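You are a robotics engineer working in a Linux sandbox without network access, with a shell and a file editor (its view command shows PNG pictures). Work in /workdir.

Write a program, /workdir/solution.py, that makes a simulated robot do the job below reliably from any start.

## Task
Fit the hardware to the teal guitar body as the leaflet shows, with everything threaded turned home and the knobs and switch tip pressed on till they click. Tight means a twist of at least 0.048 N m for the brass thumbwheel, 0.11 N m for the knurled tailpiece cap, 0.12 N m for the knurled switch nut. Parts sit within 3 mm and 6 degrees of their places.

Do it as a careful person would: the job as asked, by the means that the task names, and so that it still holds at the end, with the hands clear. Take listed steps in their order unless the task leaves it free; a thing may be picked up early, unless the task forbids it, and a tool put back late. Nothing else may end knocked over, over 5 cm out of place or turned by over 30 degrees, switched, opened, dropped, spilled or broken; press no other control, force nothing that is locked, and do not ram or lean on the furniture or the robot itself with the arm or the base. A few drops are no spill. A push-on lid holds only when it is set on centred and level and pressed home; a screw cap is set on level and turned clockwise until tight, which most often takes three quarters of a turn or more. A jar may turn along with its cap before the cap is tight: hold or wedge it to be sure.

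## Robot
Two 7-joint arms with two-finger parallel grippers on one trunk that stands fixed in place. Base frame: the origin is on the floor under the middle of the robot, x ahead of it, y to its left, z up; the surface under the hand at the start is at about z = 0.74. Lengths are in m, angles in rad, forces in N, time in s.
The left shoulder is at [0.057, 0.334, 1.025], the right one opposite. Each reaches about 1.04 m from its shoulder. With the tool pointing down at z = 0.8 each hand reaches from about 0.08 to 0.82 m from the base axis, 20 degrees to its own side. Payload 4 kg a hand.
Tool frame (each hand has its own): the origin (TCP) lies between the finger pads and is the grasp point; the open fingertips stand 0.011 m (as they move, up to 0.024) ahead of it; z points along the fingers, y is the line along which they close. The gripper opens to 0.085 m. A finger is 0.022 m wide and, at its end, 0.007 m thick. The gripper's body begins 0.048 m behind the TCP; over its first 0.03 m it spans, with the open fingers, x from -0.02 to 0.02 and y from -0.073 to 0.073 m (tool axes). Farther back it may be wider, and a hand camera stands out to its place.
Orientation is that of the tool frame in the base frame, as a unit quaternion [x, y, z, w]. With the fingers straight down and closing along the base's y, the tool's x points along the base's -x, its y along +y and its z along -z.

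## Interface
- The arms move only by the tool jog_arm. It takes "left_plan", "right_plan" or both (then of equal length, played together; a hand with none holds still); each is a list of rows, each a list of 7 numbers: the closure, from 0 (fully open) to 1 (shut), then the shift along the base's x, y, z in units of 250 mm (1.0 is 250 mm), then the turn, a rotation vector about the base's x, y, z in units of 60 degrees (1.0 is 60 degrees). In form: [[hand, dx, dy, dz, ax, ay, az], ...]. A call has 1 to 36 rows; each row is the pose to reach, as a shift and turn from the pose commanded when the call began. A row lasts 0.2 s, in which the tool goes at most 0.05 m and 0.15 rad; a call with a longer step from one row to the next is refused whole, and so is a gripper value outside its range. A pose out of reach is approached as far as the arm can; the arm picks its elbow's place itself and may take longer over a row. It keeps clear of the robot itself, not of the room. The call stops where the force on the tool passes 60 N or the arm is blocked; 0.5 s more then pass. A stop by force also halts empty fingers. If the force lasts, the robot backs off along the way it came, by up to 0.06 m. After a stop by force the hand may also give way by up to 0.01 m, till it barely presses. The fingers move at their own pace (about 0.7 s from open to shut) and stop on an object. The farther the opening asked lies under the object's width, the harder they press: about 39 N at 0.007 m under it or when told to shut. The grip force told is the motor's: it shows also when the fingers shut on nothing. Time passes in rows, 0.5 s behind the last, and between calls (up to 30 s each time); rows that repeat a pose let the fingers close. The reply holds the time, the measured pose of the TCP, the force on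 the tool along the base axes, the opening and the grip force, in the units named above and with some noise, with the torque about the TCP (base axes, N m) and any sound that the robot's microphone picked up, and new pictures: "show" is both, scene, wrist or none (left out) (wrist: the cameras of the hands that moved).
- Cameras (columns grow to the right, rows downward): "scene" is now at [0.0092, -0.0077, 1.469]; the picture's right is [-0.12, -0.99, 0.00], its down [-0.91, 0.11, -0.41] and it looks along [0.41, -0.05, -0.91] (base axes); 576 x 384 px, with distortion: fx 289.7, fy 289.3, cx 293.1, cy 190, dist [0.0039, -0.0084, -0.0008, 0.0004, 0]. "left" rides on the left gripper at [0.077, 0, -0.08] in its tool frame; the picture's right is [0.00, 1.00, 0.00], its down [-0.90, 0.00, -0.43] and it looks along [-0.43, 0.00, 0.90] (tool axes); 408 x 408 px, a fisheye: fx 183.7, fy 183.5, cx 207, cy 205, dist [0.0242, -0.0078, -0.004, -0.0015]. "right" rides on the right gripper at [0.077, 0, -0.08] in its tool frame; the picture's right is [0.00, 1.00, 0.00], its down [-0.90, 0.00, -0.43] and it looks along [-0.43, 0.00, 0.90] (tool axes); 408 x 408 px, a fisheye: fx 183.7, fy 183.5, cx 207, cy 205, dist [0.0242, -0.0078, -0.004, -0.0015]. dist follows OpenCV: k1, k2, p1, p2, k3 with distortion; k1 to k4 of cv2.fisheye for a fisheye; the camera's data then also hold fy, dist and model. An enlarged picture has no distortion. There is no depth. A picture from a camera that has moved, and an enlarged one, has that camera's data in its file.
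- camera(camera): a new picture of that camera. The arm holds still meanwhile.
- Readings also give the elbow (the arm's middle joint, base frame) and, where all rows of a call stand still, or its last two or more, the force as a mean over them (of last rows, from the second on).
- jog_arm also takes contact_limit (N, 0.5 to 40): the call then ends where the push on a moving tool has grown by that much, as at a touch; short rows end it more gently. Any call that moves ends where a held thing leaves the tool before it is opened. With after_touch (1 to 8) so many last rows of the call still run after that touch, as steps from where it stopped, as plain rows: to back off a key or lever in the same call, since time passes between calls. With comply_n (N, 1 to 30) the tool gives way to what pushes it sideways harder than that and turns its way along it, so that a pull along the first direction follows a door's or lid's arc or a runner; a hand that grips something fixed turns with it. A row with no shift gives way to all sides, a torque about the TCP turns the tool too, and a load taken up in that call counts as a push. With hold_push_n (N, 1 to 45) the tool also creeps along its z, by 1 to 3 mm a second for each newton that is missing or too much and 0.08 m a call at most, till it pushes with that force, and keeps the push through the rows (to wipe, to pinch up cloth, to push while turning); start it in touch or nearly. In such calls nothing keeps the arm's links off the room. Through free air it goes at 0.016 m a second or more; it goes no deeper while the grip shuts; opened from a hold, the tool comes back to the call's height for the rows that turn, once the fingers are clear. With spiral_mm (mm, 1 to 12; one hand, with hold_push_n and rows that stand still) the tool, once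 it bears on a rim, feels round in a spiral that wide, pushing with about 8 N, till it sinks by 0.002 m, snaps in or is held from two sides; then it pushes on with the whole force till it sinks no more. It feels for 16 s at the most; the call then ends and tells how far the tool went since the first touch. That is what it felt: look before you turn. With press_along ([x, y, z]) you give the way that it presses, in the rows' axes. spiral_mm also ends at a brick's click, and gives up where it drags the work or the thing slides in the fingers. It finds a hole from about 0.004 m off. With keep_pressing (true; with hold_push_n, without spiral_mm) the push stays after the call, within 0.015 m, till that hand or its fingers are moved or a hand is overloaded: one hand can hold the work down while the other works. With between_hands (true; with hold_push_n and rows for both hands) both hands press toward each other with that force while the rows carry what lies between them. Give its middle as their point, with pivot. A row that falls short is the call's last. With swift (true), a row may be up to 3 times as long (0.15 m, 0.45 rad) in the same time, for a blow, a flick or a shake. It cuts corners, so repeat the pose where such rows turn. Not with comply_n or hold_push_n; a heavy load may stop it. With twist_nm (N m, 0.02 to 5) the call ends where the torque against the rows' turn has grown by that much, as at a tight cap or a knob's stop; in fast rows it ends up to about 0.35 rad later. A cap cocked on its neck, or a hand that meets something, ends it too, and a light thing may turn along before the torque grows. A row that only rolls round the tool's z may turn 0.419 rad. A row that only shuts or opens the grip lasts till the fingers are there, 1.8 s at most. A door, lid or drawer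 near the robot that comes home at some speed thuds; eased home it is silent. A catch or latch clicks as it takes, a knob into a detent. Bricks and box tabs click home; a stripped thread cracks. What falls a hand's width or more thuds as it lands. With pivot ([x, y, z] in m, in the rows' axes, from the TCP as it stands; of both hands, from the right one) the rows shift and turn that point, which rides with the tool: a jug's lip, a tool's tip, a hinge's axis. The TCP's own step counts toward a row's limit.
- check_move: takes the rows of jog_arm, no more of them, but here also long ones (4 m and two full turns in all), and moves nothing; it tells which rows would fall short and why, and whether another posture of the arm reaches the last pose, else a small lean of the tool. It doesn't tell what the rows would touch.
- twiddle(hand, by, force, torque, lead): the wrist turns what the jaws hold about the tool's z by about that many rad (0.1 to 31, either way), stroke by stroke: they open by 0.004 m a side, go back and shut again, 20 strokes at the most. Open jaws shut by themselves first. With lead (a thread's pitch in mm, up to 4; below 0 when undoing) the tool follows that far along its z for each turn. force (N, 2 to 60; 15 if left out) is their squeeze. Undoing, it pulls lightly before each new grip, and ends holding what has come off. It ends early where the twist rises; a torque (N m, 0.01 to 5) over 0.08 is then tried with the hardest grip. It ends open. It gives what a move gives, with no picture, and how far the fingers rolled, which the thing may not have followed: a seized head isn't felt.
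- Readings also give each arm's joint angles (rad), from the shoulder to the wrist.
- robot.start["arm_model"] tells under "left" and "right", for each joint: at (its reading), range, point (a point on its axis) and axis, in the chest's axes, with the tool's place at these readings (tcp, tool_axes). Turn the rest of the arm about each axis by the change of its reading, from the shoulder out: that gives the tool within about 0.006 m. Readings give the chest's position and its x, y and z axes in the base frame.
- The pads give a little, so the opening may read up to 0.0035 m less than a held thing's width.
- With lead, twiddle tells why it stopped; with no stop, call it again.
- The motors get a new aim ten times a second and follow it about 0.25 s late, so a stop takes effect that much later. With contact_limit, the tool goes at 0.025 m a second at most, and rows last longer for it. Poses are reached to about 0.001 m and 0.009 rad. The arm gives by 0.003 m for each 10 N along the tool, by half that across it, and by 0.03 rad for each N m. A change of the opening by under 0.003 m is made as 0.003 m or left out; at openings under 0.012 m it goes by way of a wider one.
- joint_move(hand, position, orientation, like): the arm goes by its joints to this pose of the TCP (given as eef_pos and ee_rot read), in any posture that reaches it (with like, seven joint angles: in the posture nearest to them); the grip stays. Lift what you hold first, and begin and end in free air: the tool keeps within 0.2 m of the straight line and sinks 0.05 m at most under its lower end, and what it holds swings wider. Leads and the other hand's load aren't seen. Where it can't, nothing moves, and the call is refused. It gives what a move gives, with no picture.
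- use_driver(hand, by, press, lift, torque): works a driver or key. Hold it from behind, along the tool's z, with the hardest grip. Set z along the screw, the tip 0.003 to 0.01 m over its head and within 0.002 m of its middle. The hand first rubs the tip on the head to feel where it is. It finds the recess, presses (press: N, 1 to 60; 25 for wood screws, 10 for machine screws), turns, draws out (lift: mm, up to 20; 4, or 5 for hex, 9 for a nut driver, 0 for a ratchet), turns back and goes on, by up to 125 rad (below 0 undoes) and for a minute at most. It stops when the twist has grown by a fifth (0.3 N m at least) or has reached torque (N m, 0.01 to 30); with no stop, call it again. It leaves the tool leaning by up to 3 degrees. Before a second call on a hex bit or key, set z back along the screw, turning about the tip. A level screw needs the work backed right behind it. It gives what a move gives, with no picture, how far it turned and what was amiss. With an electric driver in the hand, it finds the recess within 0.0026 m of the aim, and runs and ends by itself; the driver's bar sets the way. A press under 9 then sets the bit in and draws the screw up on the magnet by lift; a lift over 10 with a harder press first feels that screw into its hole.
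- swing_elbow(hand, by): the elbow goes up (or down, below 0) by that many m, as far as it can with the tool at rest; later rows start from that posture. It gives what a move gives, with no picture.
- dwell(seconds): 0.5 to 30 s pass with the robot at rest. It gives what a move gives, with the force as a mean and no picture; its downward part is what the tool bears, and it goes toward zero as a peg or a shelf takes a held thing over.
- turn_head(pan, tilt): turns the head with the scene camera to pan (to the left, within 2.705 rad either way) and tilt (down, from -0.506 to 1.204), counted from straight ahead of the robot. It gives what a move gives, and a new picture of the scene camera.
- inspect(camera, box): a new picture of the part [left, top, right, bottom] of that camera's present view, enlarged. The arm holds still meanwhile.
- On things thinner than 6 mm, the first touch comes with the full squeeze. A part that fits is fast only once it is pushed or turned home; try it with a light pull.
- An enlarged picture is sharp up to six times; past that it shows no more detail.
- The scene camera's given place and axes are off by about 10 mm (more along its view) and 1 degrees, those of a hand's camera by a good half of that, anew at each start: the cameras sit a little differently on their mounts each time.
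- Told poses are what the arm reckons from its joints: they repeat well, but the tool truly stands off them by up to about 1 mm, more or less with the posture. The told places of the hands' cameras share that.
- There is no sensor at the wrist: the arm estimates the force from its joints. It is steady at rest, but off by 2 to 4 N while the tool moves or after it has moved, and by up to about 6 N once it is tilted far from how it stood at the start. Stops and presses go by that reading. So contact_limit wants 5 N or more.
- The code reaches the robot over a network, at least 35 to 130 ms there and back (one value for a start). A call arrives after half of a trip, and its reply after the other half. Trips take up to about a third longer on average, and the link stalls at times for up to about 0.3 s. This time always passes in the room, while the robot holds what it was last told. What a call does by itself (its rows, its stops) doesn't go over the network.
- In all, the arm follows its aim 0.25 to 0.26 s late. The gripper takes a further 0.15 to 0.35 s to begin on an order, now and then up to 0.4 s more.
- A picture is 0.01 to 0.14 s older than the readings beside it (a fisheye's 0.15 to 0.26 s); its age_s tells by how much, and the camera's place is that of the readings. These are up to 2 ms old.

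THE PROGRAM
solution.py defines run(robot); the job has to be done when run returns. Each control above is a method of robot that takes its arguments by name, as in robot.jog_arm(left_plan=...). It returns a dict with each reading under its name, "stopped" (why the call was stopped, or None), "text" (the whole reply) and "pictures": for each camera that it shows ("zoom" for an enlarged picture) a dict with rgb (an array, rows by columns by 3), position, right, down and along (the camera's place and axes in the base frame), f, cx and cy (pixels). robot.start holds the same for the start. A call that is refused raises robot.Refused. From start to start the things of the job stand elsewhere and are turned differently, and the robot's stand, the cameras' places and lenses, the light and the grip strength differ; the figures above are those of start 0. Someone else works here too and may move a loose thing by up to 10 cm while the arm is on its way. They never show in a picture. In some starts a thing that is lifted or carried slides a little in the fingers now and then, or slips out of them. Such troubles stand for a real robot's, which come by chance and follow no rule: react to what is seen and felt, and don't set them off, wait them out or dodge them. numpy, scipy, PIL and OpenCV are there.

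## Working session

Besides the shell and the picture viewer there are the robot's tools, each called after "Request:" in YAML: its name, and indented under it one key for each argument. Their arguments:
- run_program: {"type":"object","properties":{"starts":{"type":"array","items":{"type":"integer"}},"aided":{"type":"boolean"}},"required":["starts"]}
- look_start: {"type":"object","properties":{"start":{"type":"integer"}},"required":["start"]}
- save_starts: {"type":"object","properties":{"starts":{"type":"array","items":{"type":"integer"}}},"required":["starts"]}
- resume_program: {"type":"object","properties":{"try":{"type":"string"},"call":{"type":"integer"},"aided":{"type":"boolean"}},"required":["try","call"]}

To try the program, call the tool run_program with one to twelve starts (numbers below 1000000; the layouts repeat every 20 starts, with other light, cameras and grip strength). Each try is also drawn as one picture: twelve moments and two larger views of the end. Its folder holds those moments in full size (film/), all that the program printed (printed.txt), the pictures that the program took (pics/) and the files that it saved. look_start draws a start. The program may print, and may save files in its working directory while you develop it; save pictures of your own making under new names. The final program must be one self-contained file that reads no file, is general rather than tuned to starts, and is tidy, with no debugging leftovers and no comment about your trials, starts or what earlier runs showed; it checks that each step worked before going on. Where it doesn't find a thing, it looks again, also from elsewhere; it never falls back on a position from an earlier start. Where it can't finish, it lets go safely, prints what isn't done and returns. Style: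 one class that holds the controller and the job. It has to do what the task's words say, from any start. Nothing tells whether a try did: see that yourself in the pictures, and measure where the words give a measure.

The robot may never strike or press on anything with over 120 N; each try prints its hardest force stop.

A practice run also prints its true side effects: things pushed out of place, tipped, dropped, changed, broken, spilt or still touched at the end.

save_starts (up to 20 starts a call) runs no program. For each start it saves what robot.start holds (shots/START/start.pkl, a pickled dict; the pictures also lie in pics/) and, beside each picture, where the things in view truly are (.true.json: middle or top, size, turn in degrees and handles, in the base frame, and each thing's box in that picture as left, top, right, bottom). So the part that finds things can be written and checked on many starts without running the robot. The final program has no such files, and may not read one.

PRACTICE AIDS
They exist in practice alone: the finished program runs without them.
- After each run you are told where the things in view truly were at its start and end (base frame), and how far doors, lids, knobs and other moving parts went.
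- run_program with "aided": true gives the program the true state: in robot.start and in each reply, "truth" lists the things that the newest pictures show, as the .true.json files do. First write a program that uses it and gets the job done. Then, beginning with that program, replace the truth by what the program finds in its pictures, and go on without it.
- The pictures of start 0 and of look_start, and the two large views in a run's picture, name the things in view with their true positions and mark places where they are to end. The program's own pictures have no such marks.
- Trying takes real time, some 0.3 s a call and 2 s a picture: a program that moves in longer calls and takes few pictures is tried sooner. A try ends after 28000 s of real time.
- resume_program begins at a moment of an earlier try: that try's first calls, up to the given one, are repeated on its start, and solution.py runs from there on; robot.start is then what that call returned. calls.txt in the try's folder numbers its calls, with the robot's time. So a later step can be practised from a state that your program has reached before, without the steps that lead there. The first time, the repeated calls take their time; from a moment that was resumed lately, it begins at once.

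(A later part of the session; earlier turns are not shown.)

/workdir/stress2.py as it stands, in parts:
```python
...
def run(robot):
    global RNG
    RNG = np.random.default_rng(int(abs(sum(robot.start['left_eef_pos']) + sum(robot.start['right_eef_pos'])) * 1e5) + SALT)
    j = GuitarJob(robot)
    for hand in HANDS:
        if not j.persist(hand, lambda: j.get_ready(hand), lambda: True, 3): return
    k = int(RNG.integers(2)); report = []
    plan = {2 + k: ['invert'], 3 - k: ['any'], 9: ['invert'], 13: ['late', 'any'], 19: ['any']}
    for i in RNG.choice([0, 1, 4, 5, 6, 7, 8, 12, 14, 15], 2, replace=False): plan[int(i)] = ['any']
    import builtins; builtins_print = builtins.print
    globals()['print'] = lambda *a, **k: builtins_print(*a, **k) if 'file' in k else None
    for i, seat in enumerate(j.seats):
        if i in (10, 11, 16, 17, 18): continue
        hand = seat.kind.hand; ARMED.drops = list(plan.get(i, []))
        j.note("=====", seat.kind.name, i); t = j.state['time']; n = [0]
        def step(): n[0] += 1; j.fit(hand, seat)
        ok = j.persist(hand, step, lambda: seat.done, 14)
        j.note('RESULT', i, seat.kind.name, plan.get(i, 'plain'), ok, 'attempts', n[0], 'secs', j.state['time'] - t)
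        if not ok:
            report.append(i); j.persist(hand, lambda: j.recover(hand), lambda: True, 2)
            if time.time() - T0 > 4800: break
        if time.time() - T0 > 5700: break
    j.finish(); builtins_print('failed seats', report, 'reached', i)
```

```bash
cd /workdir; for s in 32 33 34 35 36 37 38 39 40 41 42 43; do echo "== $s: $(grep RESULT runs/034_start$s/log.txt | grep -v plain | sed -E 's/^\[[^]]*\] RESULT //; s/attempts/a/; s/secs.*//' | tr '\n' ';')"; done; awk '/===== switch washer/,/RESULT 13/' runs/034_start37/log.txt | grep -v -- '->' | cut -c1-200 | head -70
```

```text
== 32: 1 foam pad ['any'] True a 2 ;2 black pickup ['any'] True a 4 ;inverted silver pickup False 6;3 silver pickup ['invert'] True a 4 ;7 thumbwheel ['any'] True a 6 ;inverted saddle bridge True 2;9 saddle bridge ['invert'] True a 3 ;13 switch washer ['late', 'any'] True a 2 ;19 switch tip ['any'] True a 2 ;
== 33: inverted black pickup True 6;2 black pickup ['invert'] True a 6 ;3 silver pickup ['any'] True a 3 ;5 pickup ring ['any'] True a 3 ;inverted saddle bridge True 1;9 saddle bridge ['invert'] True a 3 ;12 jack plate ['any'] True a 2 ;13 switch washer ['late', 'any'] False a 14 ;
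== 34: 1 foam pad ['any'] True a 3 ;2 black pickup ['any'] True a 2 ;inverted silver pickup False 6;3 silver pickup ['invert'] True a 11 ;
== 35: 2 black pickup ['any'] True a 3 ;inverted silver pickup True 5;3 silver pickup ['invert'] True a 3 ;8 tailpiece ['any'] True a 2 ;inverted saddle bridge True 1;9 saddle bridge ['invert'] True a 3 ;13 switch washer ['late', 'any'] False a 14 ;
== 36: 2 black pickup ['any'] True a 8 ;inverted silver pickup True 5;3 silver pickup ['invert'] True a 7 ;5 pickup ring ['any'] True a 2 ;inverted saddle bridge True 1;9 saddle bridge ['invert'] True a 3 ;13 switch washer ['late', 'any'] False a 14 ;15 amber knob ['any'] True a 3 ;19 switch tip ['any'] True a 6 ;
== 37: inverted black pickup True 2;2 black pickup ['invert'] True a 6 ;3 silver pickup ['any'] True a 2 ;8 tailpiece ['any'] True a 3 ;inverted saddle bridge True 1;9 saddle bridge ['invert'] True a 3 ;13 switch washer ['late', 'any'] False a 14 ;14 switch nut ['any'] True a 2 ;19 switch tip ['any'] True a 4 ;
== 38: 1 foam pad ['any'] True a 3 ;2 black pickup ['any'] True a 2 ;inverted silver pickup True 2;3 silver pickup ['invert'] True a 3 ;6 thumbwheel ['any'] True a 12 ;inverted saddle bridge False 6;9 saddle bridge ['invert'] True a 2 ;13 switch washer ['late', 'any'] False a 14 ;19 switch tip ['any'] True a 5 ;
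== 39: 2 black pickup ['any'] True a 3 ;inverted silver pickup True 3;3 silver pickup ['invert'] False a 14 ;7 thumbwheel ['any'] True a 3 ;inverted saddle bridge True 1;9 saddle bridge ['invert'] True a 3 ;13 switch washer ['late', 'any'] False a 14 ;
== 40: 1 foam pad ['any'] True a 2 ;2 black pickup ['any'] True a 2 ;inverted silver pickup True 3;3 silver pickup ['invert'] True a 7 ;6 thumbwheel ['any'] True a 2 ;inverted saddle bridge True 3;9 saddle bridge ['invert'] True a 3 ;13 switch washer ['late', 'any'] True a 2 ;19 switch tip ['any'] True a 4 ;
== 41: 2 black pickup ['any'] True a 2 ;inverted silver pickup True 4;3 silver pickup ['invert'] True a 3 ;4 pickup ring ['any'] True a 2 ;7 thumbwheel ['any'] True a 2 ;inverted saddle bridge False 6;9 saddle bridge ['invert'] True a 2 ;13 switch washer ['late', 'any'] False a 14 ;
== 42: 1 foam pad ['any'] True a 3 ;2 black pickup ['any'] True a 2 ;inverted silver pickup True 4;3 silver pickup ['invert'] True a 3 ;
== 43: 0 foam pad ['any'] True a 3 ;2 black pickup ['any'] True a 4 ;inverted silver pickup False 6;3 silver pickup ['invert'] True a 2 ;inverted saddle bridge True 1;9 saddle bridge ['invert'] True a 3 ;13 switch washer ['late', 'any'] True a 8 ;14 switch nut ['any'] True a 2 ;19 switch tip ['any'] True a 5 ;
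[1221s 2274r #686] ===== switch washer 13
[1232s 2289r #693] target [-0.72  0.42  0.04] -0.06 fit 0.81
[1239s 2303r #699] examined switch washer [ 384.97 -240.19  755.18] [0.47 0.29 0.43] tilt 0.00 fit 0.93 colour 0.00
[1244s 2311r #702] hover [ 0.02 -0.28 -0.18] fit 0.97 yaw, tip 0.52 [ 0. -0. -0.] cost 2.36 (40, 30) True depth 4.50
[1246s 2313r #704] gripped 29.10 24.80 short -0.36 [ 0.33 -0.1  -0.12 -0.09 -0.1   0.09]
[1247s 2315r #705] INJECT switch washer row 6 of 13 at [-105.62 -139.31   18.9 ]
[1251s 2318r #707] SETBACK injected drop 
[1266s 2341r #719] found switch washer [ 400.76 -114.87  784.52] tilt 0.00 fit 0.92 effort 1
[1272s 2349r #725] examined switch washer [ 400.62 -114.91  784.36] [-0.14 -0.04 -0.16] tilt 0.00 fit 0.92 colour 0.00
[1286s 2388r #731] target [ 0.08 -0.08 -0.07] -0.05 fit 0.80
[1299s 2435r #737] examined switch washer [ 400.67 -114.99  783.91] [ 0.04 -0.08 -0.45] tilt 0.00 fit 0.93 colour 0.00
[1299s 2471r #737] ledge [ 396.89 -115.41  783.13] -2.27 1.03 -1
[1313s 2481r #743] examined switch washer [ 400.61 -114.83  784.01] [-0.06  0.16  0.1 ] tilt 0.00 fit 0.91 colour 0.00
[1313s 2481r #743] ledge seen [ 400.34 -115.26  783.13] -2.47 fit 0.14 washer at [-0.48 -0.16 -0.12]
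[1313s 2481r #743] SETBACK the edge beside the washer wasn't made out 
[1329s 2522r #751] target [ 0.06  0.05 -0.15] -0.04 fit 0.82
[1342s 2565r #757] examined switch washer [ 400.64 -115.02  784.22] [ 0.03 -0.19  0.21] tilt 0.00 fit 0.92 colour 0.00
[1342s 2602r #757] ledge [ 396.89 -115.34  782.98] -2.27 1.08 -1
[1355s 2612r #763] examined switch washer [ 400.58 -115.16  784.48] [-0.06 -0.14  0.26] tilt 0.00 fit 0.89 colour 0.00
[1355s 2613r #763] ledge seen [ 400.37 -115.45  782.98] -2.47 fit 0.15 washer at [-0.34 -0.1   0.5 ]
[1355s 2613r #763] SETBACK the edge beside the washer wasn't made out 
[1371s 2657r #771] target [-0.31  0.02 -0.26] -0.10 fit 0.80
[1384s 2696r #777] examined switch washer [ 400.65 -114.97  783.68] [ 0.07  0.19 -0.8 ] tilt 0.00 fit 0.93 colour 0.00
[1384s 2722r #777] ledge [ 396.43 -115.28  782.73] -2.27 1.11 -1
[1397s 2732r #783] examined switch washer [ 400.72 -115.    784.  ] [ 0.07 -0.03  0.31] tilt 0.00 fit 0.92 colour 0.00
[1397s 2732r #783] ledge seen [ 402.01 -113.46  782.73] -2.49 fit 0.14 washer at [1.96 0.43 0.27]
[1397s 2732r #783] SETBACK the edge beside the washer wasn't made out 
[1413s 2773r #791] target [ 0.   -0.1   0.06] -0.13 fit 0.80
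[1424s 2813r #797] examined switch washer [ 400.56 -115.13  783.93] [-0.16 -0.13 -0.07] tilt 0.00 fit 0.91 colour 0.00
[1424s 2842r #797] ledge [ 396.22 -115.32  782.78] -2.27 1.18 -1
[1437s 2852r #803] examined switch washer [ 400.62 -115.07  784.4 ] [0.06 0.06 0.47] tilt 0.00 fit 0.90 colour 0.00
[1437s 2852r #803] ledge seen [ 399.6  -116.12  782.78] -2.51 fit 0.15 washer at [-1.45 -0.25  0.62]
[1437s 2852r #803] SETBACK the edge beside the washer wasn't made out 
[1452s 2890r #811] target [0.15 0.09 0.2 ] 0.04 fit 0.82
[1464s 2916r #817] examined switch washer [ 400.68 -114.92  783.43] [ 0.06  0.15 -0.97] tilt 0.00 fit 0.92 colour 0.00
[1464s 2942r #817] ledge [ 396.44 -115.25  782.98] -2.27 1.13 -1
[1476s 2954r #823] examined switch washer [ 400.62 -114.81  784.29] [-0.06  0.11  0.86] tilt 0.00 fit 0.91 colour 0.00
[1476s 2954r #823] ledge seen [ 399.86 -115.67  782.99] -2.49 fit 0.14 washer at [-1.12 -0.23  0.3 ]
[1476s 2954r #823] SETBACK the edge beside the washer wasn't made out 
[1492s 2988r #831] target [ 0.11 -0.    0.01] 0.05 fit 0.83
[1504s 3026r #837] examined switch washer [ 400.53 -115.01  783.87] [-0.09 -0.2  -0.42] tilt 0.00 fit 0.93 colour 0.00
[1504s 3054r #837] ledge [ 396.63 -115.27  782.99] -2.27 1.11 -1
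[1516s 3064r #843] examined switch washer [ 400.78 -115.03  784.28] [ 0.25 -0.02  0.41] tilt 0.00 fit 0.90 colour 0.00
[1516s 3064r #843] ledge seen [ 400.11 -115.77  783.  ] -2.50 fit 0.14 washer at [-0.97 -0.19  0.29]
[1516s 3064r #843] SETBACK the edge beside the washer wasn't made out 
[1532s 3102r #851] target [ 0.07 -0.05  0.09] -0.00 fit 0.82
[1544s 3142r #857] examined switch washer [ 400.59 -114.96  784.32] [-0.19  0.07  0.04] tilt 0.00 fit 0.92 colour 0.00
[1544s 3175r #857] ledge [ 396.7  -115.32  783.09] -2.27 1.06 -1
[1557s 3187r #863] examined switch washer [ 400.59 -114.98  784.26] [ 0.   -0.02 -0.07] tilt 0.00 fit 0.91 colour 0.00
[1557s 3187r #863] ledge seen [ 400.24 -115.46  783.08] -2.48 fit 0.13 washer at [-0.57 -0.16  0.17]
[1557s 3187r #863] SETBACK the edge beside the washer wasn't made out 
[1572s 3207r #871] target [-0.16 -0.01  0.01] 0.03 fit 0.83
[1584s 3242r #877] examined switch washer [ 400.72 -115.08  784.  ] [ 0.13 -0.1  -0.26] tilt 0.00 fit 0.93 colour 0.00
[1584s 3266r #877] ledge [ 396.59 -115.35  783.09] -2.27 1.13 -1
[1597s 3279r #883] examined switch washer [ 400.54 -114.86  783.63] [-0.18  0.22 -0.38] tilt 0.00 fit 0.90 colour 0.00
[1597s 3279r #883] ledge seen [ 399.7  -115.75  783.09] -2.50 fit 0.16 washer at [-1.2  -0.21 -0.46]
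[1597s 3279r #883] SETBACK the edge beside the washer wasn't made out 
[1613s 3310r #891] target [ 0.1   0.04 -0.14] -0.00 fit 0.82
[1625s 3345r #897] examined switch washer [ 400.62 -115.03  783.69] [ 0.07 -0.17  0.06] tilt 0.00 fit 0.93 colour 0.00
[1625s 3368r #897] ledge [ 396.68 -115.3   782.95] -2.27 1.12 -1
[1637s 3378r #903] examined switch washer [ 400.64 -115.05  783.95] [ 0.03 -0.02  0.26] tilt 0.00 fit 0.92 colour 0.00
[1637s 3379r #903] ledge seen [ 399.8  -115.88  782.94] -2.51 fit 0.14 washer at [-1.17 -0.17  0.  ]
[1637s 3379r #903] SETBACK the edge beside the washer wasn't made out 
[1653s 3417r #911] target [ 0.04 -0.24  0.05] 0.01 fit 0.82
[1665s 3447r #917] examined switch washer [ 400.68 -114.95  783.64] [ 0.04  0.09 -0.3 ] tilt 0.00 fit 0.93 colour 0.00
[1665s 3459r #917] ledge [ 396.74 -115.54  783.  ] -2.27 0.96 -1
[1676s 3470r #923] examined switch washer [ 400.67 -115.12  784.12] [-0.01 -0.16  0.48] tilt 0.00 fit 0.92 colour 0.00
[1676s 3470r #923] ledge seen [ 400.23 -115.68  783.  ] -2.48 fit 0.14 washer at [-0.69 -0.18  0.13]
[1676s 3470r #923] SETBACK the edge beside the washer wasn't made out 
[1691s 3502r #931] target [-0.03  0.13 -0.16] 0.02 fit 0.82
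```

```bash
cd /workdir && for s in 33 35 36 38 39 41 43 32 40; do echo "== $s"; awk '/===== switch washer/,/RESULT 13/' runs/034_start$s/log.txt | grep -E "SETBACK" | sed -E 's/^\[[^]]*\] SETBACK//' | sort | uniq -c;  awk '/===== switch washer/,/RESULT 13/' runs/034_start$s/log.txt | grep -E "ledge seen|sidled|gripped|dragged" | head -8 | cut -c1-170; done; python3 - <<'EOF'
import glob,cv2,numpy as np
ims=[]
for s in (37,33,35,36,38,39):
    f=sorted(glob.glob(f'/workdir/runs/034_start{s}/*_ledge.jpg'))
    if f: ims.append(cv2.imread(f[0])); print(f[0])
while len(ims)%2: ims.append(ims[0]*0)
cv2.imwrite('/tmp/o.png',np.vstack([np.hstack(ims[i:i+2]) for i in range(0,len(ims),2)]))
EOF
```

```text
== 33
      2  injected drop 
      1  the body has moved 
      1  the switch washer isn't in its place 
      1  the switch washer slipped out of the fingers 
      7  the switch washer was missed 
      2  the switch washer wasn't found 
[1778s 3675r #963] gripped 29.60 23.20 short 0.06 [ 0.53 -0.49 -0.12  0.05  0.07  0.08]
[1873s 3854r #1016] dragged [ -2.65 -17.93   0.  ] [1.29 3.2  0.16] [-0.2, 2.6, 7.9] cost 0.04
[1880s 3865r #1023] ledge seen [445.11 -59.83 782.12] -3.01 fit 0.46 washer at [-12.75  -1.47   0.2 ]
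[1888s 3877r #1026] dragged [-10.67  -1.38  -0.  ] [4.61 1.4  0.01] [2.3, -0.3, 10.1] cost 0.04
[1895s 3893r #1033] ledge seen [443.87 -58.94 782.04] -3.07 fit 0.51 washer at [-4.97 -0.27  0.69]
[1902s 3903r #1036] dragged [-2.97 -0.21 -0.  ] [ 2.93  0.24 -0.96] [1.5, -1.4, 9.0] cost 0.04
[1909s 3918r #1043] ledge seen [443.95 -58.52 781.96] -3.06 fit 0.52 washer at [-3.11  0.03  0.11]
[1916s 3925r #1048] sidled [ 2.97  0.54 -0.42] [-4.4, -0.3, 1.1]
== 35
      1  injected drop 
     13  the edge beside the washer wasn't made out 
[1573s 4328r #887] gripped 29.50 42.30 short 0.50 [ 0.55 -0.38 -0.53 -0.03  0.23  0.07]
[1641s 4480r #926] ledge seen [354.7  -46.75 783.18] -0.84 fit 0.42 washer at [-7.94 -0.6  -0.49]
[1648s 4490r #929] dragged [ 3.95 -4.43 -0.  ] [-0.9   2.76  0.53] [-4.8, 2.8, 12.4] cost 0.09
[1657s 4501r #936] ledge seen [355.23 -47.1  783.24] -0.81 fit 0.33 washer at [-4.58  0.14 -0.14]
[1701s 4600r #956] ledge seen [355.13 -46.71 783.12] -0.84 fit 0.38 washer at [-4.02 -0.29 -0.06]
[1744s 4682r #976] ledge seen [353.08 -44.51 782.92] -0.97 fit 0.37 washer at [-1.19 -0.2   0.73]
[1784s 4743r #996] ledge seen [353.17 -44.42 782.92] -0.97 fit 0.38 washer at [-1.05 -0.2   0.05]
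[1825s 4802r #1016] ledge seen [352.23 -44.02 782.71] -0.99 fit 0.39 washer at [-0.38 -0.1  -0.  ]
== 36
      1  injected drop 
     13  the edge beside the washer wasn't made out 
[1826s 3309r #977] gripped 29.70 25.50 short -0.54 [-0.06 -0.1   0.45 -0.14  0.03  0.34]
[1894s 3451r #1016] ledge seen [460.03 -18.39 783.38] -1.19 fit 0.20 washer at [-8.2   1.75 -0.15]
[1935s 3541r #1036] ledge seen [460.07 -19.09 783.19] -1.19 fit 0.23 washer at [-8.6   1.92 -0.36]
[1975s 3626r #1056] ledge seen [459.93 -18.5  783.25] -1.19 fit 0.23 washer at [-8.21  1.74  0.03]
[2016s 3707r #1076] ledge seen [460.16 -18.72 783.51] -1.18 fit 0.18 washer at [-8.38  1.79 -0.73]
[2057s 3797r #1096] ledge seen [460.27 -18.47 783.66] -1.18 fit 0.21 washer at [-8.23  1.79 -0.88]
[2100s 3915r #1116] ledge seen [460.09 -18.48 783.83] -1.19 fit 0.21 washer at [-8.2   1.76 -1.12]
[2144s 4019r #1136] ledge seen [460.2  -18.46 783.54] -1.18 fit 0.21 washer at [-8.31  1.83 -0.78]
== 38
      1  injected drop 
     12  the edge beside the washer wasn't made out 
      1  the switch washer isn't in its place 
[1772s 3292r #1028] gripped 29.50 27.00 short 0.00 [ 0.5  -0.23  0.04  0.06  0.09  0.07]
[1855s 3439r #1081] dragged [ 18.35 -30.03   0.  ] [0.44 3.07 0.24] [-6.1, 3.2, 16.8] cost 0.18
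[1862s 3449r #1088] ledge seen [ 375.97 -138.33  783.27] -1.51 fit 0.14 washer at [-11.33  -2.48  -0.16]
[1906s 3545r #1111] dragged [22.8  -4.42  0.  ] [-2.29  1.04  0.42] [-6.5, -0.1, 13.9] cost 0.03
[1913s 3553r #1118] ledge seen [ 386.34 -135.21  783.44] -2.21 fit 0.23 washer at [-7.88 -2.54 -0.56]
[1953s 3635r #1138] ledge seen [ 386.21 -135.51  783.39] -2.20 fit 0.21 washer at [-8.15 -2.45 -0.01]
[1992s 3735r #1158] ledge seen [ 386.07 -135.52  783.56] -2.21 fit 0.19 washer at [-8.1  -2.47 -0.14]
[2033s 3842r #1178] ledge seen [ 386.3  -135.39  783.75] -2.21 fit 0.22 washer at [-8.02 -2.5  -0.41]
== 39
      1  injected drop 
     12  the edge beside the washer wasn't made out 
      1  the switch washer isn't in its place 
[1686s 3904r #959] gripped 29.50 39.60 short -0.08 [ 0.09  0.31  0.06  0.18 -0.1  -0.05]
[1773s 4091r #1012] dragged [-10.69 -52.8    0.  ] [1.68 3.79 0.28] [2.9, 1.3, 14.2] cost 0.15
[1780s 4101r #1019] ledge seen [360.67 -98.29 783.87] -0.98 fit 0.31 washer at [-9.53 -2.01 -0.71]
[1820s 4192r #1039] ledge seen [360.32 -98.51 784.45] -0.98 fit 0.31 washer at [-9.36 -2.   -1.19]
[1861s 4285r #1059] ledge seen [360.44 -98.42 784.04] -0.98 fit 0.33 washer at [-9.49 -2.08 -0.61]
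[1902s 4383r #1079] ledge seen [360.31 -98.65 784.17] -0.97 fit 0.33 washer at [-9.51 -1.97 -1.09]
[1944s 4490r #1099] ledge seen [360.29 -98.35 784.24] -0.98 fit 0.33 washer at [-9.26 -2.06 -1.  ]
[1986s 4602r #1119] ledge seen [360.28 -98.27 784.44] -0.98 fit 0.32 washer at [-9.36 -2.06 -1.36]
== 41
      1  injected drop 
     12  the edge beside the washer wasn't made out 
      1  the switch washer was missed 
[1711s 5213r #997] gripped 29.50 42.80 short -0.24 [ 0.14 -0.43 -0.17 -0.04  0.14 -0.13]
[1775s 5309r #1036] ledge seen [341.26   3.24 783.57] -3.01 fit 0.50 washer at [-12.55  -1.5   -0.02]
[1780s 5316r #1039] dragged [-10.45  -1.4   -0.  ] [3.72 2.01 0.18] [3.3, -0.1, 11.5] cost 0.11
[1787s 5325r #1046] ledge seen [340.93   4.4  783.54] -3.01 fit 0.46 washer at [-2.77 -0.01 -0.23]
[1793s 5330r #1051] sidled [2.   0.43 0.06] [-6.0, -1.4, 2.6]
[1794s 5333r #1052] gripped 25.20 0.60 short -0.24 [ 2.96 -1.87 -0.17  0.12 -0.08 -0.22]
[1848s 5409r #1088] ledge seen [409.82  21.1  783.76] -2.15 fit 0.23 washer at [-10.61  -2.12  -0.22]
[1888s 5462r #1108] ledge seen [409.93  21.32 784.09] -2.16 fit 0.21 washer at [-10.39  -2.32  -0.6 ]
== 43
      2  injected drop 
      1  the edge beside the washer wasn't made out 
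      2  the switch washer isn't in its place 
      2  the switch washer was missed 
[1423s 2939r #810] gripped 29.50 44.20 short 0.12 [ 0.11  0.21 -0.32  0.07 -0.07 -0.13]
[1509s 3104r #863] dragged [-14.71 -19.06   0.  ] [ 2.58  3.32 -0.32] [1.0, 4.7, 8.8] cost 0.07
[1516s 3113r #870] ledge seen [379.18 -46.19 783.88] -2.96 fit 0.38 washer at [-13.13  -0.79  -0.32]
[1558s 3233r #890] ledge seen [377.87 -46.59 783.94] -3.02 fit 0.44 washer at [-14.61  -1.71  -0.7 ]
[1564s 3241r #893] dragged [-12.52  -1.53  -0.  ] [3.63 1.85 0.33] [4.0, 2.6, 10.7] cost 0.07
[1572s 3253r #900] ledge seen [377.57 -45.48 783.92] -3.03 fit 0.47 washer at [-5.55 -0.05 -0.24]
[1578s 3263r #903] dragged [-3.53 -0.4  -0.  ] [ 3.23  1.18 -0.24] [1.5, 1.7, 10.0] cost 0.07
[1585s 3274r #910] ledge seen [377.1  -45.62 783.88] -3.05 fit 0.52 washer at [-4.09 -0.09  0.07]
== 32
      1  injected drop 
[1907s 4023r #1072] gripped 29.10 41.00 short 0.80 [-0.37  0.02 -0.89 -0.09  0.06 -0.26]
== 40
      1  injected drop 
[1620s 4080r #886] gripped 29.50 33.80 short 0.09 [-0.37 -0.02 -0.08 -0.11 -0.09  0.09]
/workdir/runs/034_start37/106_ledge.jpg
/workdir/runs/034_start33/144_ledge.jpg
/workdir/runs/034_start35/132_ledge.jpg
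/workdir/runs/034_start36/137_ledge.jpg
/workdir/runs/034_start38/154_ledge.jpg
/workdir/runs/034_start39/140_ledge.jpg
```

View /tmp/o.png

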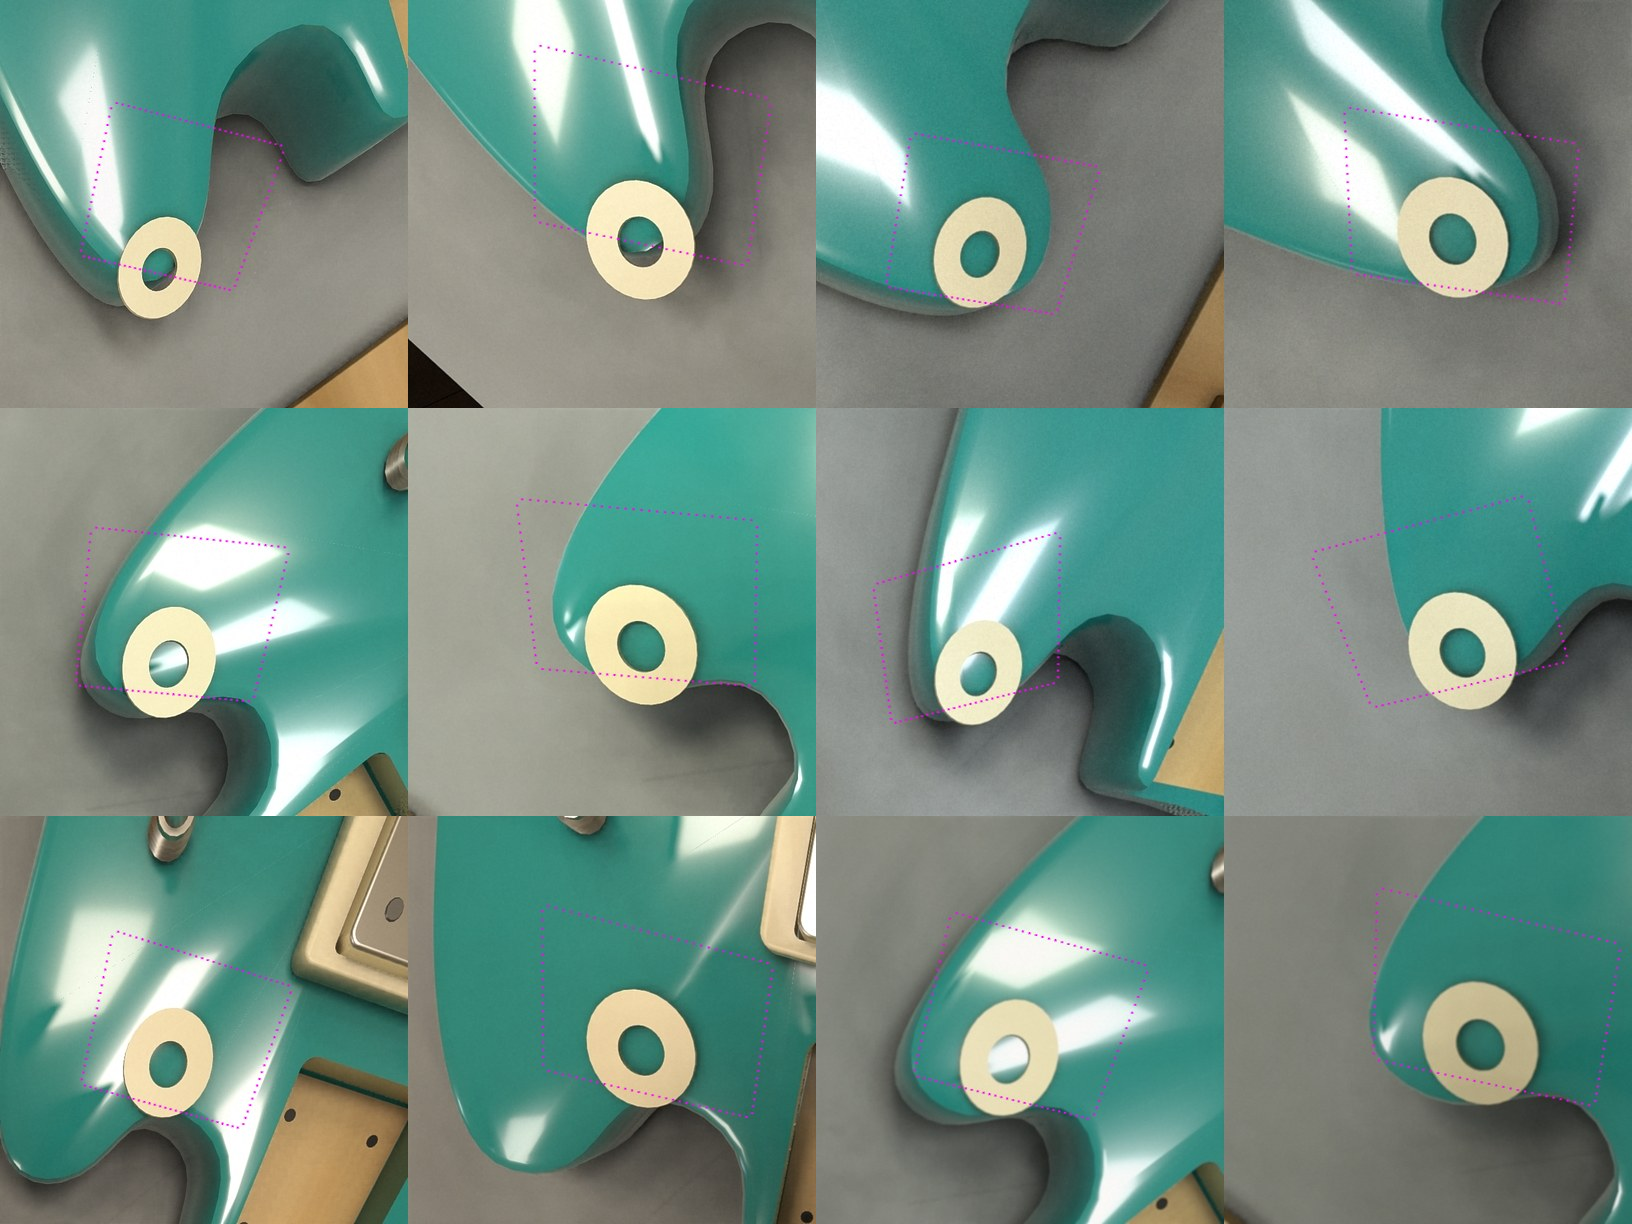

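```bash
cd /workdir; grep -l -i washer exp*.py; cat exp9.py | head -60; cat seed.py | head -30
```

```text
exp1.py
exp10.py
exp9.py
# (preload, pitch, along, widths, roll)
V={0:[(0.3,0,0,[27],0),(0.3,0,0,[34,31,28],0),(4,0,0,[27],0),(10,0,0,[27],0),(10,0,0,[0],0),(20,0,0,[27],0),(-0.5,0,0,[27],0)],
   1:[(1,20,8,[27],0),(6,20,8,[27],0),(1,-20,-8,[27],0),(1,-40,-9,[27],0),(6,-40,-9,[27],0),(6,-40,-9,[0],0),(1,0,8,[27],0)],
   3:[(1,0,0,[29],0),(5,0,0,[29],0),(1,0,0,[27],4),(8,0,0,[27],4),(3,0,0,[32,29,26,23],0),(15,0,0,[32,29,26,23],0),(15,0,0,[0],0)]}
def run(robot):
    j=seeded(robot); j.park('left'); h='right'
    p=j.next_part(h,WASHER); j.pick(h,p); j.set_down(h)
    r=robot.check_move(right_plan=[[0,0,0,0.2,0,0,0],[0,3,0,0,0,0,0],[0,0,0,0,0,-1.5,0]]); print({k:v for k,v in r.items() if k!='pictures'})
    r=robot.check_move(right_plan=[[0,0,0,0.2,0,0,0]]); print(r['text'])
    for n,(pre,pitch,along,widths,roll) in enumerate(V[j.s]):
        j.note('=====',pre,pitch,along,widths,roll)
        yaw=easy_yaw(h,p.pose[:3,3]); j.open_to(h,37)
        try: j.locate(p,j.views_round(h,outline_of(p.kind,p.pose),yaw,12),9)
        except Setback: j.search(h,p)
        floor=j.table+8
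        tips=shift(*p.pose[:2,3],floor)@spin(z=yaw)@shift(x=-along*math.cos(math.radians(pitch)))@spin(y=math.radians(pitch))@spin(x=math.radians(roll))@shift(z=tip_reach(30))@DOWN
        low=min(apply(tips,[(x,y,tip_reach(30)-(1.4 if abs(x)>7 else 0)) for x in (-9.6,-6,6,9.6) for y in (-21,21)])[:,2])
        tips=shift(z=floor-low)@tips
        j.travel(h,shift(z=12)@tips); j.move(h,shift(z=3)@tips,pace=0.2)
        log=[]
        for z in (0.5,-pre):
            j.jog(h,[shift(z=z)@tips]*3); log.append((z,round(j.tool(h)[2,3]-tips[2,3],2),j.state[h+'_ft_force'][2]))
        for w in widths:
            j.grip(h,w); log.append(('w',w,round(j.width(h),1),j.state[h+'_grasp_force'],round(j.tool(h)[2,3]-tips[2,3],2),j.state[h+'_ft_force'][2]))
        j.show('low',[j.look(h,outline_of(p.kind,p.pose),14)],[])
        st=j.jog(h,[shift(z=z)@tips for z in np.linspace(-pre,10,8)]); log.append(('up',st,round(j.width(h),1),j.state[h+'_grasp_force']))
        j.show('up',[j.look(h,outline_of(p.kind,shift(z=5)@p.pose),14)],[])
        if j.width(h)>26 and j.state[h+'_grasp_force']>1:
            j.grip(h,0); log.append(('shut',round(j.width(h),1)))
        print((pre,pitch,along,widths,roll),log)
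        j.aim[h]=j.tool(h); j.move(h,shift(z=1.5)@tips,pace=0.2); j.grip(h,38); j.move(h,shift(z=30)@tips)
# seed.py starts... -> /tmp/seed.py with calibration + found parts for dev experiments
import sys,pickle,glob,base64,zlib,numpy as np
out={}
for s in map(int,sys.argv[1:]):
    d=pickle.load(open(sorted(glob.glob(f'/workdir/runs/0[01]?_start{s}/survey.pkl'))[-1],'rb'))
    st=pickle.load(open(f'/workdir/shots/{s}/start.pkl','rb'))
    R=pickle.load(open(f'/workdir/found/{s}.pkl','rb'))
    out[s]=dict(key=list(st['left_eef_pos'])+list(st['right_eef_pos']),correction={h:v.tolist() for h,v in d['correction'].items()},body=d['body'].tolist(),table=float(d['body'][2,3]-44),
        boards={h:R[h][0].tolist() for h in R},parts=[(p[0],p[1].round(5).tolist()) for h in R for p in R[h][1]])
open('/tmp/seed.py','w').write('SEED='+repr(out)+'''
def seeded(robot,s=None):
    j=GuitarJob(robot); key=np.r_[robot.start['left_eef_pos'],robot.start['right_eef_pos']]
    if s is None: s=min(SEED,key=lambda s:norm(key-SEED[s]['key']))
    d=SEED[s]; j.s=s; j.correction={h:np.array(v) for h,v in d['correction'].items()}; j.body=np.array(d['body']); j.table=d['table']
    j.boards={h:placed(np.array(b),(b[0][3],b[1][3],j.table)) for h,b in d['boards'].items()}
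    def clean(T):
        T=np.array(T); u,_,vt=np.linalg.svd(T[:3,:3]); T[:3,:3]=u@vt; return T
    for n,T in d['parts']: next(p for p in j.parts if p.kind.name==n and p.pose is None).pose=clean(T)
    j.fixtures=[prism(j.body[:3,3]+np.array([(x,y,z+24-44) for x in (190+z*0.577,380) for y in (-220,220)]),5.0) for z in range(0,265,24)]
    return j
''')
```

```bash
cd /workdir && for s in 33 43; do awk '/===== switch washer/,/RESULT 13/' runs/034_start$s/log.txt | grep -v -E -- '->|target|ledge \[' | cut -c1-170 | sed -n 5,75p | grep -v "examined"; done
```

```text
[1779s 3677r #964] INJECT switch washer row 7 of 12 at [-101.79 -102.83   29.75]
[1784s 3681r #966] SETBACK injected drop 
[1792s 3687r #972] checked [-0.07 -0.59 -0.25] 0.21 fit 0.31 colour 1.00
[1798s 3693r #978] checked again [-0.2  -0.18  1.37 -0.   -0.    0.  ] 0.46 fit 0.28 0.78
[1798s 3693r #978] SETBACK the switch washer isn't in its place 
[1813s 3713r #989] found switch washer [460.22 -39.92 783.55] tilt 0.00 fit 0.90 effort 1
[1873s 3854r #1016] dragged [ -2.65 -17.93   0.  ] [1.29 3.2  0.16] [-0.2, 2.6, 7.9] cost 0.04
[1880s 3865r #1023] ledge seen [445.11 -59.83 782.12] -3.01 fit 0.46 washer at [-12.75  -1.47   0.2 ]
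[1888s 3877r #1026] dragged [-10.67  -1.38  -0.  ] [4.61 1.4  0.01] [2.3, -0.3, 10.1] cost 0.04
[1895s 3893r #1033] ledge seen [443.87 -58.94 782.04] -3.07 fit 0.51 washer at [-4.97 -0.27  0.69]
[1902s 3903r #1036] dragged [-2.97 -0.21 -0.  ] [ 2.93  0.24 -0.96] [1.5, -1.4, 9.0] cost 0.04
[1909s 3918r #1043] ledge seen [443.95 -58.52 781.96] -3.06 fit 0.52 washer at [-3.11  0.03  0.11]
[1913s 3922r #1046] hover [ 0.18 -0.27 -0.18] fit 0.92 yaw, tip 0.08 [-0.  0. -0.] cost 0 (38, 28) True depth 6.11
[1916s 3925r #1048] sidled [ 2.97  0.54 -0.42] [-4.4, -0.3, 1.1]
[1917s 3930r #1049] gripped 22.80 0.10 short 0.08 [ 3.8  -0.24  0.42  0.24 -0.09 -0.3 ]
[1917s 3930r #1049] SETBACK the switch washer was missed 
[1932s 3961r #1061] found switch washer [454.57 -56.95 783.18] tilt 0.00 fit 0.91 effort 1
[1982s 4076r #1085] ledge seen [445.1  -59.16 782.39] -3.07 fit 0.50 washer at [-9.39 -1.6  -0.04]
[1988s 4086r #1088] dragged [-7.37 -0.54 -0.  ] [ 2.96  0.58 -0.16] [1.2, -0.7, 9.9] cost 0.04
[1996s 4095r #1095] ledge seen [445.09 -58.46 782.28] -3.08 fit 0.54 washer at [-2.88 -0.02  0.39]
[1999s 4099r #1098] hover [ 0.25 -0.16 -0.75] fit 0.92 yaw, tip 0.07 [-0. -0.  0.] cost 0 (38, 28) True depth 6.39
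[2002s 4101r #1100] sidled [3.07 0.49 0.05] [-4.2, -0.6, 1.7]
[2004s 4104r #1101] gripped 27.20 3.50 short -0.55 [ 3.18 -1.49 -0.05  0.24 -0.11  0.08]
[2005s 4106r #1102] INJECT switch washer row 2 of 10 at [-109.97 -105.82   22.08]
[2008s 4108r #1104] SETBACK injected drop 
[2023s 4126r #1116] found switch washer [461.38 -35.36 783.39] tilt 0.00 fit 0.93 effort 1
[2080s 4243r #1143] dragged [-4.4  20.03  0.  ] [ 1.99 -0.76 -0.59] [-1.7, -3.3, 11.3] cost 0.05
[2089s 4252r #1150] ledge seen [445.69 -17.28 782.71] 3.09 fit 0.71 washer at [-12.86   0.06  -0.46]
[2096s 4259r #1153] dragged [-10.84   0.58   0.  ] [ 2.99  0.46 -0.44] [0.2, -1.9, 8.1] cost 0.05
[2104s 4269r #1160] ledge seen [445.6  -18.27 782.75] 3.09 fit 0.70 washer at [-4.68  0.01 -0.68]
[2111s 4276r #1163] dragged [-2.68  0.14  0.  ] [2.94 0.2  0.23] [0.9, -1.4, 11.3] cost 0.06
[2119s 4288r #1170] ledge seen [445.63 -17.82 782.73] 3.09 fit 0.67 washer at [-2.28  0.01 -0.3 ]
[2123s 4291r #1173] hover [ 0.15 -0.21 -0.5 ] fit 0.94 yaw, tip -0.05 [-0. -0.  0.] cost 0 (38, 28) True depth 5.70
[2126s 4295r #1175] sidled [ 2.09  0.39 -0.09] [-6.6, 1.0, 1.1]
[2128s 4299r #1176] gripped 24.80 0.70 short -0.29 [ 2.73 -1.22 -0.71 -0.09 -0.13 -0.3 ]
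[2128s 4299r #1176] SETBACK the switch washer was missed 
[2165s 4391r #1206] found switch washer [462.57 -15.4  783.54] tilt 0.00 fit 0.81 effort 1
[2217s 4528r #1230] ledge seen [446.77 -14.52 782.6 ] 3.09 fit 0.68 washer at [-16.15   0.05  -0.4 ]
[2224s 4539r #1233] dragged [-14.13   0.79   0.  ] [3.67 1.07 0.22] [1.6, -0.2, 10.8] cost 0.05
[2232s 4551r #1240] ledge seen [446.59 -15.01 782.52] 3.09 fit 0.69 washer at [-4.45  0.01 -0.84]
[2239s 4560r #1243] dragged [-2.45  0.13  0.  ] [2.43 0.27 0.56] [-0.9, -2.1, 11.4] cost 0.06
[2247s 4572r #1250] ledge seen [446.76 -15.27 782.58] 3.09 fit 0.68 washer at [-3.    0.    0.21]
[2250s 4576r #1253] hover [-0.01 -0.32 -1.04] fit 0.94 yaw, tip -0.05 [-0.  0. -0.] cost 0 (38, 28) True depth 6.21
[2253s 4580r #1255] sidled [2.25 0.36 0.41] [-5.8, 0.6, 2.2]
[2254s 4585r #1256] gripped 26.80 2.40 short 0.11 [ 2.71 -0.91 -0.91  0.13 -0.28 -0.19]
[2260s 4594r #1260] in hand [ 1.08 -0.08  0.22] [-0.02  0.33 -0.  ] 0.96 | slid [ 1.08 -0.08  0.24] [-0.1  0.3 -0. ] 0.95 w 26.80
[2260s 4596r #1260] SETBACK the body has moved 
[2265s 4601r #1262] setting down switch washer lean 0.00 tilt 0.62 fall 3.23 yaw, tip 0.52 [-0. -0.  0.] [ 545.76 -266.85  770.45] cost 0.18
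[2271s 4610r #1264] touched down 0.25 [0.286, 0.778, 0.251, 1.705, -0.276, 0.691, 0.637] 26.80 [-2.0, -0.9, 3.4]
[1425s 2940r #811] INJECT switch washer row 8 of 13 at [ -97.32 -101.6    31.21]
[1430s 2944r #813] SETBACK injected drop 
[1437s 2949r #819] checked [-0.5  -0.34 -0.35] 0.24 fit 0.29 colour 1.00
[1443s 2957r #825] checked again [-0.06  0.01  0.96 -0.   -0.   -0.  ] 0.32 fit 0.28 0.82
[1443s 2957r #825] SETBACK the switch washer isn't in its place 
[1456s 2972r #836] found switch washer [405.13 -26.14 784.8 ] tilt 0.00 fit 0.92 effort 1
[1509s 3104r #863] dragged [-14.71 -19.06   0.  ] [ 2.58  3.32 -0.32] [1.0, 4.7, 8.8] cost 0.07
[1516s 3113r #870] ledge seen [379.18 -46.19 783.88] -2.96 fit 0.38 washer at [-13.13  -0.79  -0.32]
[1516s 3113r #870] SETBACK the edge beside the washer wasn't made out 
[1558s 3233r #890] ledge seen [377.87 -46.59 783.94] -3.02 fit 0.44 washer at [-14.61  -1.71  -0.7 ]
[1564s 3241r #893] dragged [-12.52  -1.53  -0.  ] [3.63 1.85 0.33] [4.0, 2.6, 10.7] cost 0.07
[1572s 3253r #900] ledge seen [377.57 -45.48 783.92] -3.03 fit 0.47 washer at [-5.55 -0.05 -0.24]
[1578s 3263r #903] dragged [-3.53 -0.4  -0.  ] [ 3.23  1.18 -0.24] [1.5, 1.7, 10.0] cost 0.07
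[1585s 3274r #910] ledge seen [377.1  -45.62 783.88] -3.05 fit 0.52 washer at [-4.09 -0.09  0.07]
[1591s 3282r #913] dragged [-2.09 -0.19 -0.  ] [ 2.24  0.53 -0.31] [3.1, 1.0, 10.5] cost 0.07
[1598s 3293r #920] ledge seen [376.14 -45.89 783.71] -3.10 fit 0.50 washer at [-2.34 -0.1  -0.45]
[1601s 3296r #923] hover [-0.09 -0.15  0.26] fit 0.95 yaw, tip 0.05 [-0.  0. -0.] cost 0 (38, 28) True depth 5.55
[1604s 3299r #925] sidled [2.58 0.43 0.19] [-4.4, 2.2, 1.6]
[1605s 3301r #926] gripped 25.30 0.40 short -0.31 [ 3.11 -0.69 -0.39  0.01 -0.53 -0.26]
[1605s 3301r #926] SETBACK the switch washer was missed 
[1618s 3326r #938] found switch washer [401.62 -44.98 784.55] tilt 0.00 fit 0.87 effort 1
[1670s 3438r #965] dragged [-10.18  -0.7    0.  ] [4.29 1.84 0.43] [3.1, 3.1, 12.0] cost 0.06
[1677s 3446r #972] ledge seen [377.89 -49.22 783.39] -3.06 fit 0.49 washer at [-13.62  -2.27  -0.08]
[1683s 3454r #975] dragged [-11.58  -0.91  -0.  ] [3.28 1.79 0.29] [2.7, 2.0, 12.0] cost 0.07
[1690s 3466r #982] ledge seen [377.66 -47.23 783.28] -3.07 fit 0.56 washer at [-4.25 -0.03  0.49]
[1696s 3477r #985] dragged [-2.24 -0.16 -0.  ] [ 2.66  0.69 -0.24] [2.1, 3.1, 9.1] cost 0.07
[1703s 3488r #992] ledge seen [377.63 -48.3  783.1 ] -3.08 fit 0.48 washer at [-2.79 -0.02  0.57]
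[1706s 3492r #995] hover [-0.11  0.07  0.05] fit 0.94 yaw, tip 0.06 [-0.  0. -0.] cost 0 (38, 28) True depth 6.57
[1709s 3495r #997] sidled [2.43 0.53 0.27] [-4.2, 1.8, 2.1]
[1710s 3500r #998] gripped 28.50 12.80 short -0.32 [ 2.91 -1.15 -0.77 -0.01  0.02 -0.01]
[1711s 3504r #999] INJECT switch washer row 6 of 10 at [-95.49 -70.23  44.32]
[1715s 3508r #1001] SETBACK injected drop 
[1721s 3516r #1007] checked [ 0.35 -0.77 -0.07] 0.28 fit 0.28 colour 1.00
[1726s 3525r #1013] checked again [ 0.06 -0.02  1.3  -0.   -0.    0.  ] 0.43 fit 0.28 0.78
[1726s 3525r #1013] SETBACK the switch washer isn't in its place 
[1739s 3540r #1024] found switch washer [401.65   9.64 784.65] tilt 0.00 fit 0.89 effort 1
[1789s 3651r #1051] dragged [-12.22 -11.73  -0.  ] [2.32 2.16 0.06] [2.0, 3.4, 7.5] cost 0.09
[1796s 3663r #1058] ledge seen [377.79  -0.14 783.61] 3.08 fit 0.73 washer at [-13.5    0.01   0.04]
[1803s 3675r #1061] dragged [-11.48   0.72  -0.  ] [ 3.33  1.91 -0.15] [2.4, 1.1, 10.4] cost 0.09
[1810s 3685r #1068] ledge seen [377.81  -1.   783.68] 3.08 fit 0.73 washer at [-4.47 -0.   -0.15]
[1816s 3693r #1071] dragged [-2.46  0.16  0.  ] [ 2.38  0.18 -0.09] [0.6, -0.2, 11.0] cost 0.09
[1824s 3703r #1078] ledge seen [378.    -1.11 783.73] 3.08 fit 0.72 washer at [-3.14 -0.   -0.05]
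[1827s 3706r #1081] hover [ 0.05 -0.12 -0.  ] fit 0.96 yaw, tip -0.06 [-0.  0. -0.] cost 0 (38, 28) True depth 5.95
[1830s 3710r #1083] sidled [1.77 1.25 0.22] [-5.7, 2.8, 0.4]
[1832s 3714r #1084] gripped 25.30 0.30 short -0.28 [ 2.53 -0.61 -0.63  0.09 -0.33 -0.44]
[1832s 3714r #1084] SETBACK the switch washer was missed 
[1844s 3736r #1096] found switch washer [390.89  -1.18 784.85] tilt 0.00 fit 0.91 effort 1
```

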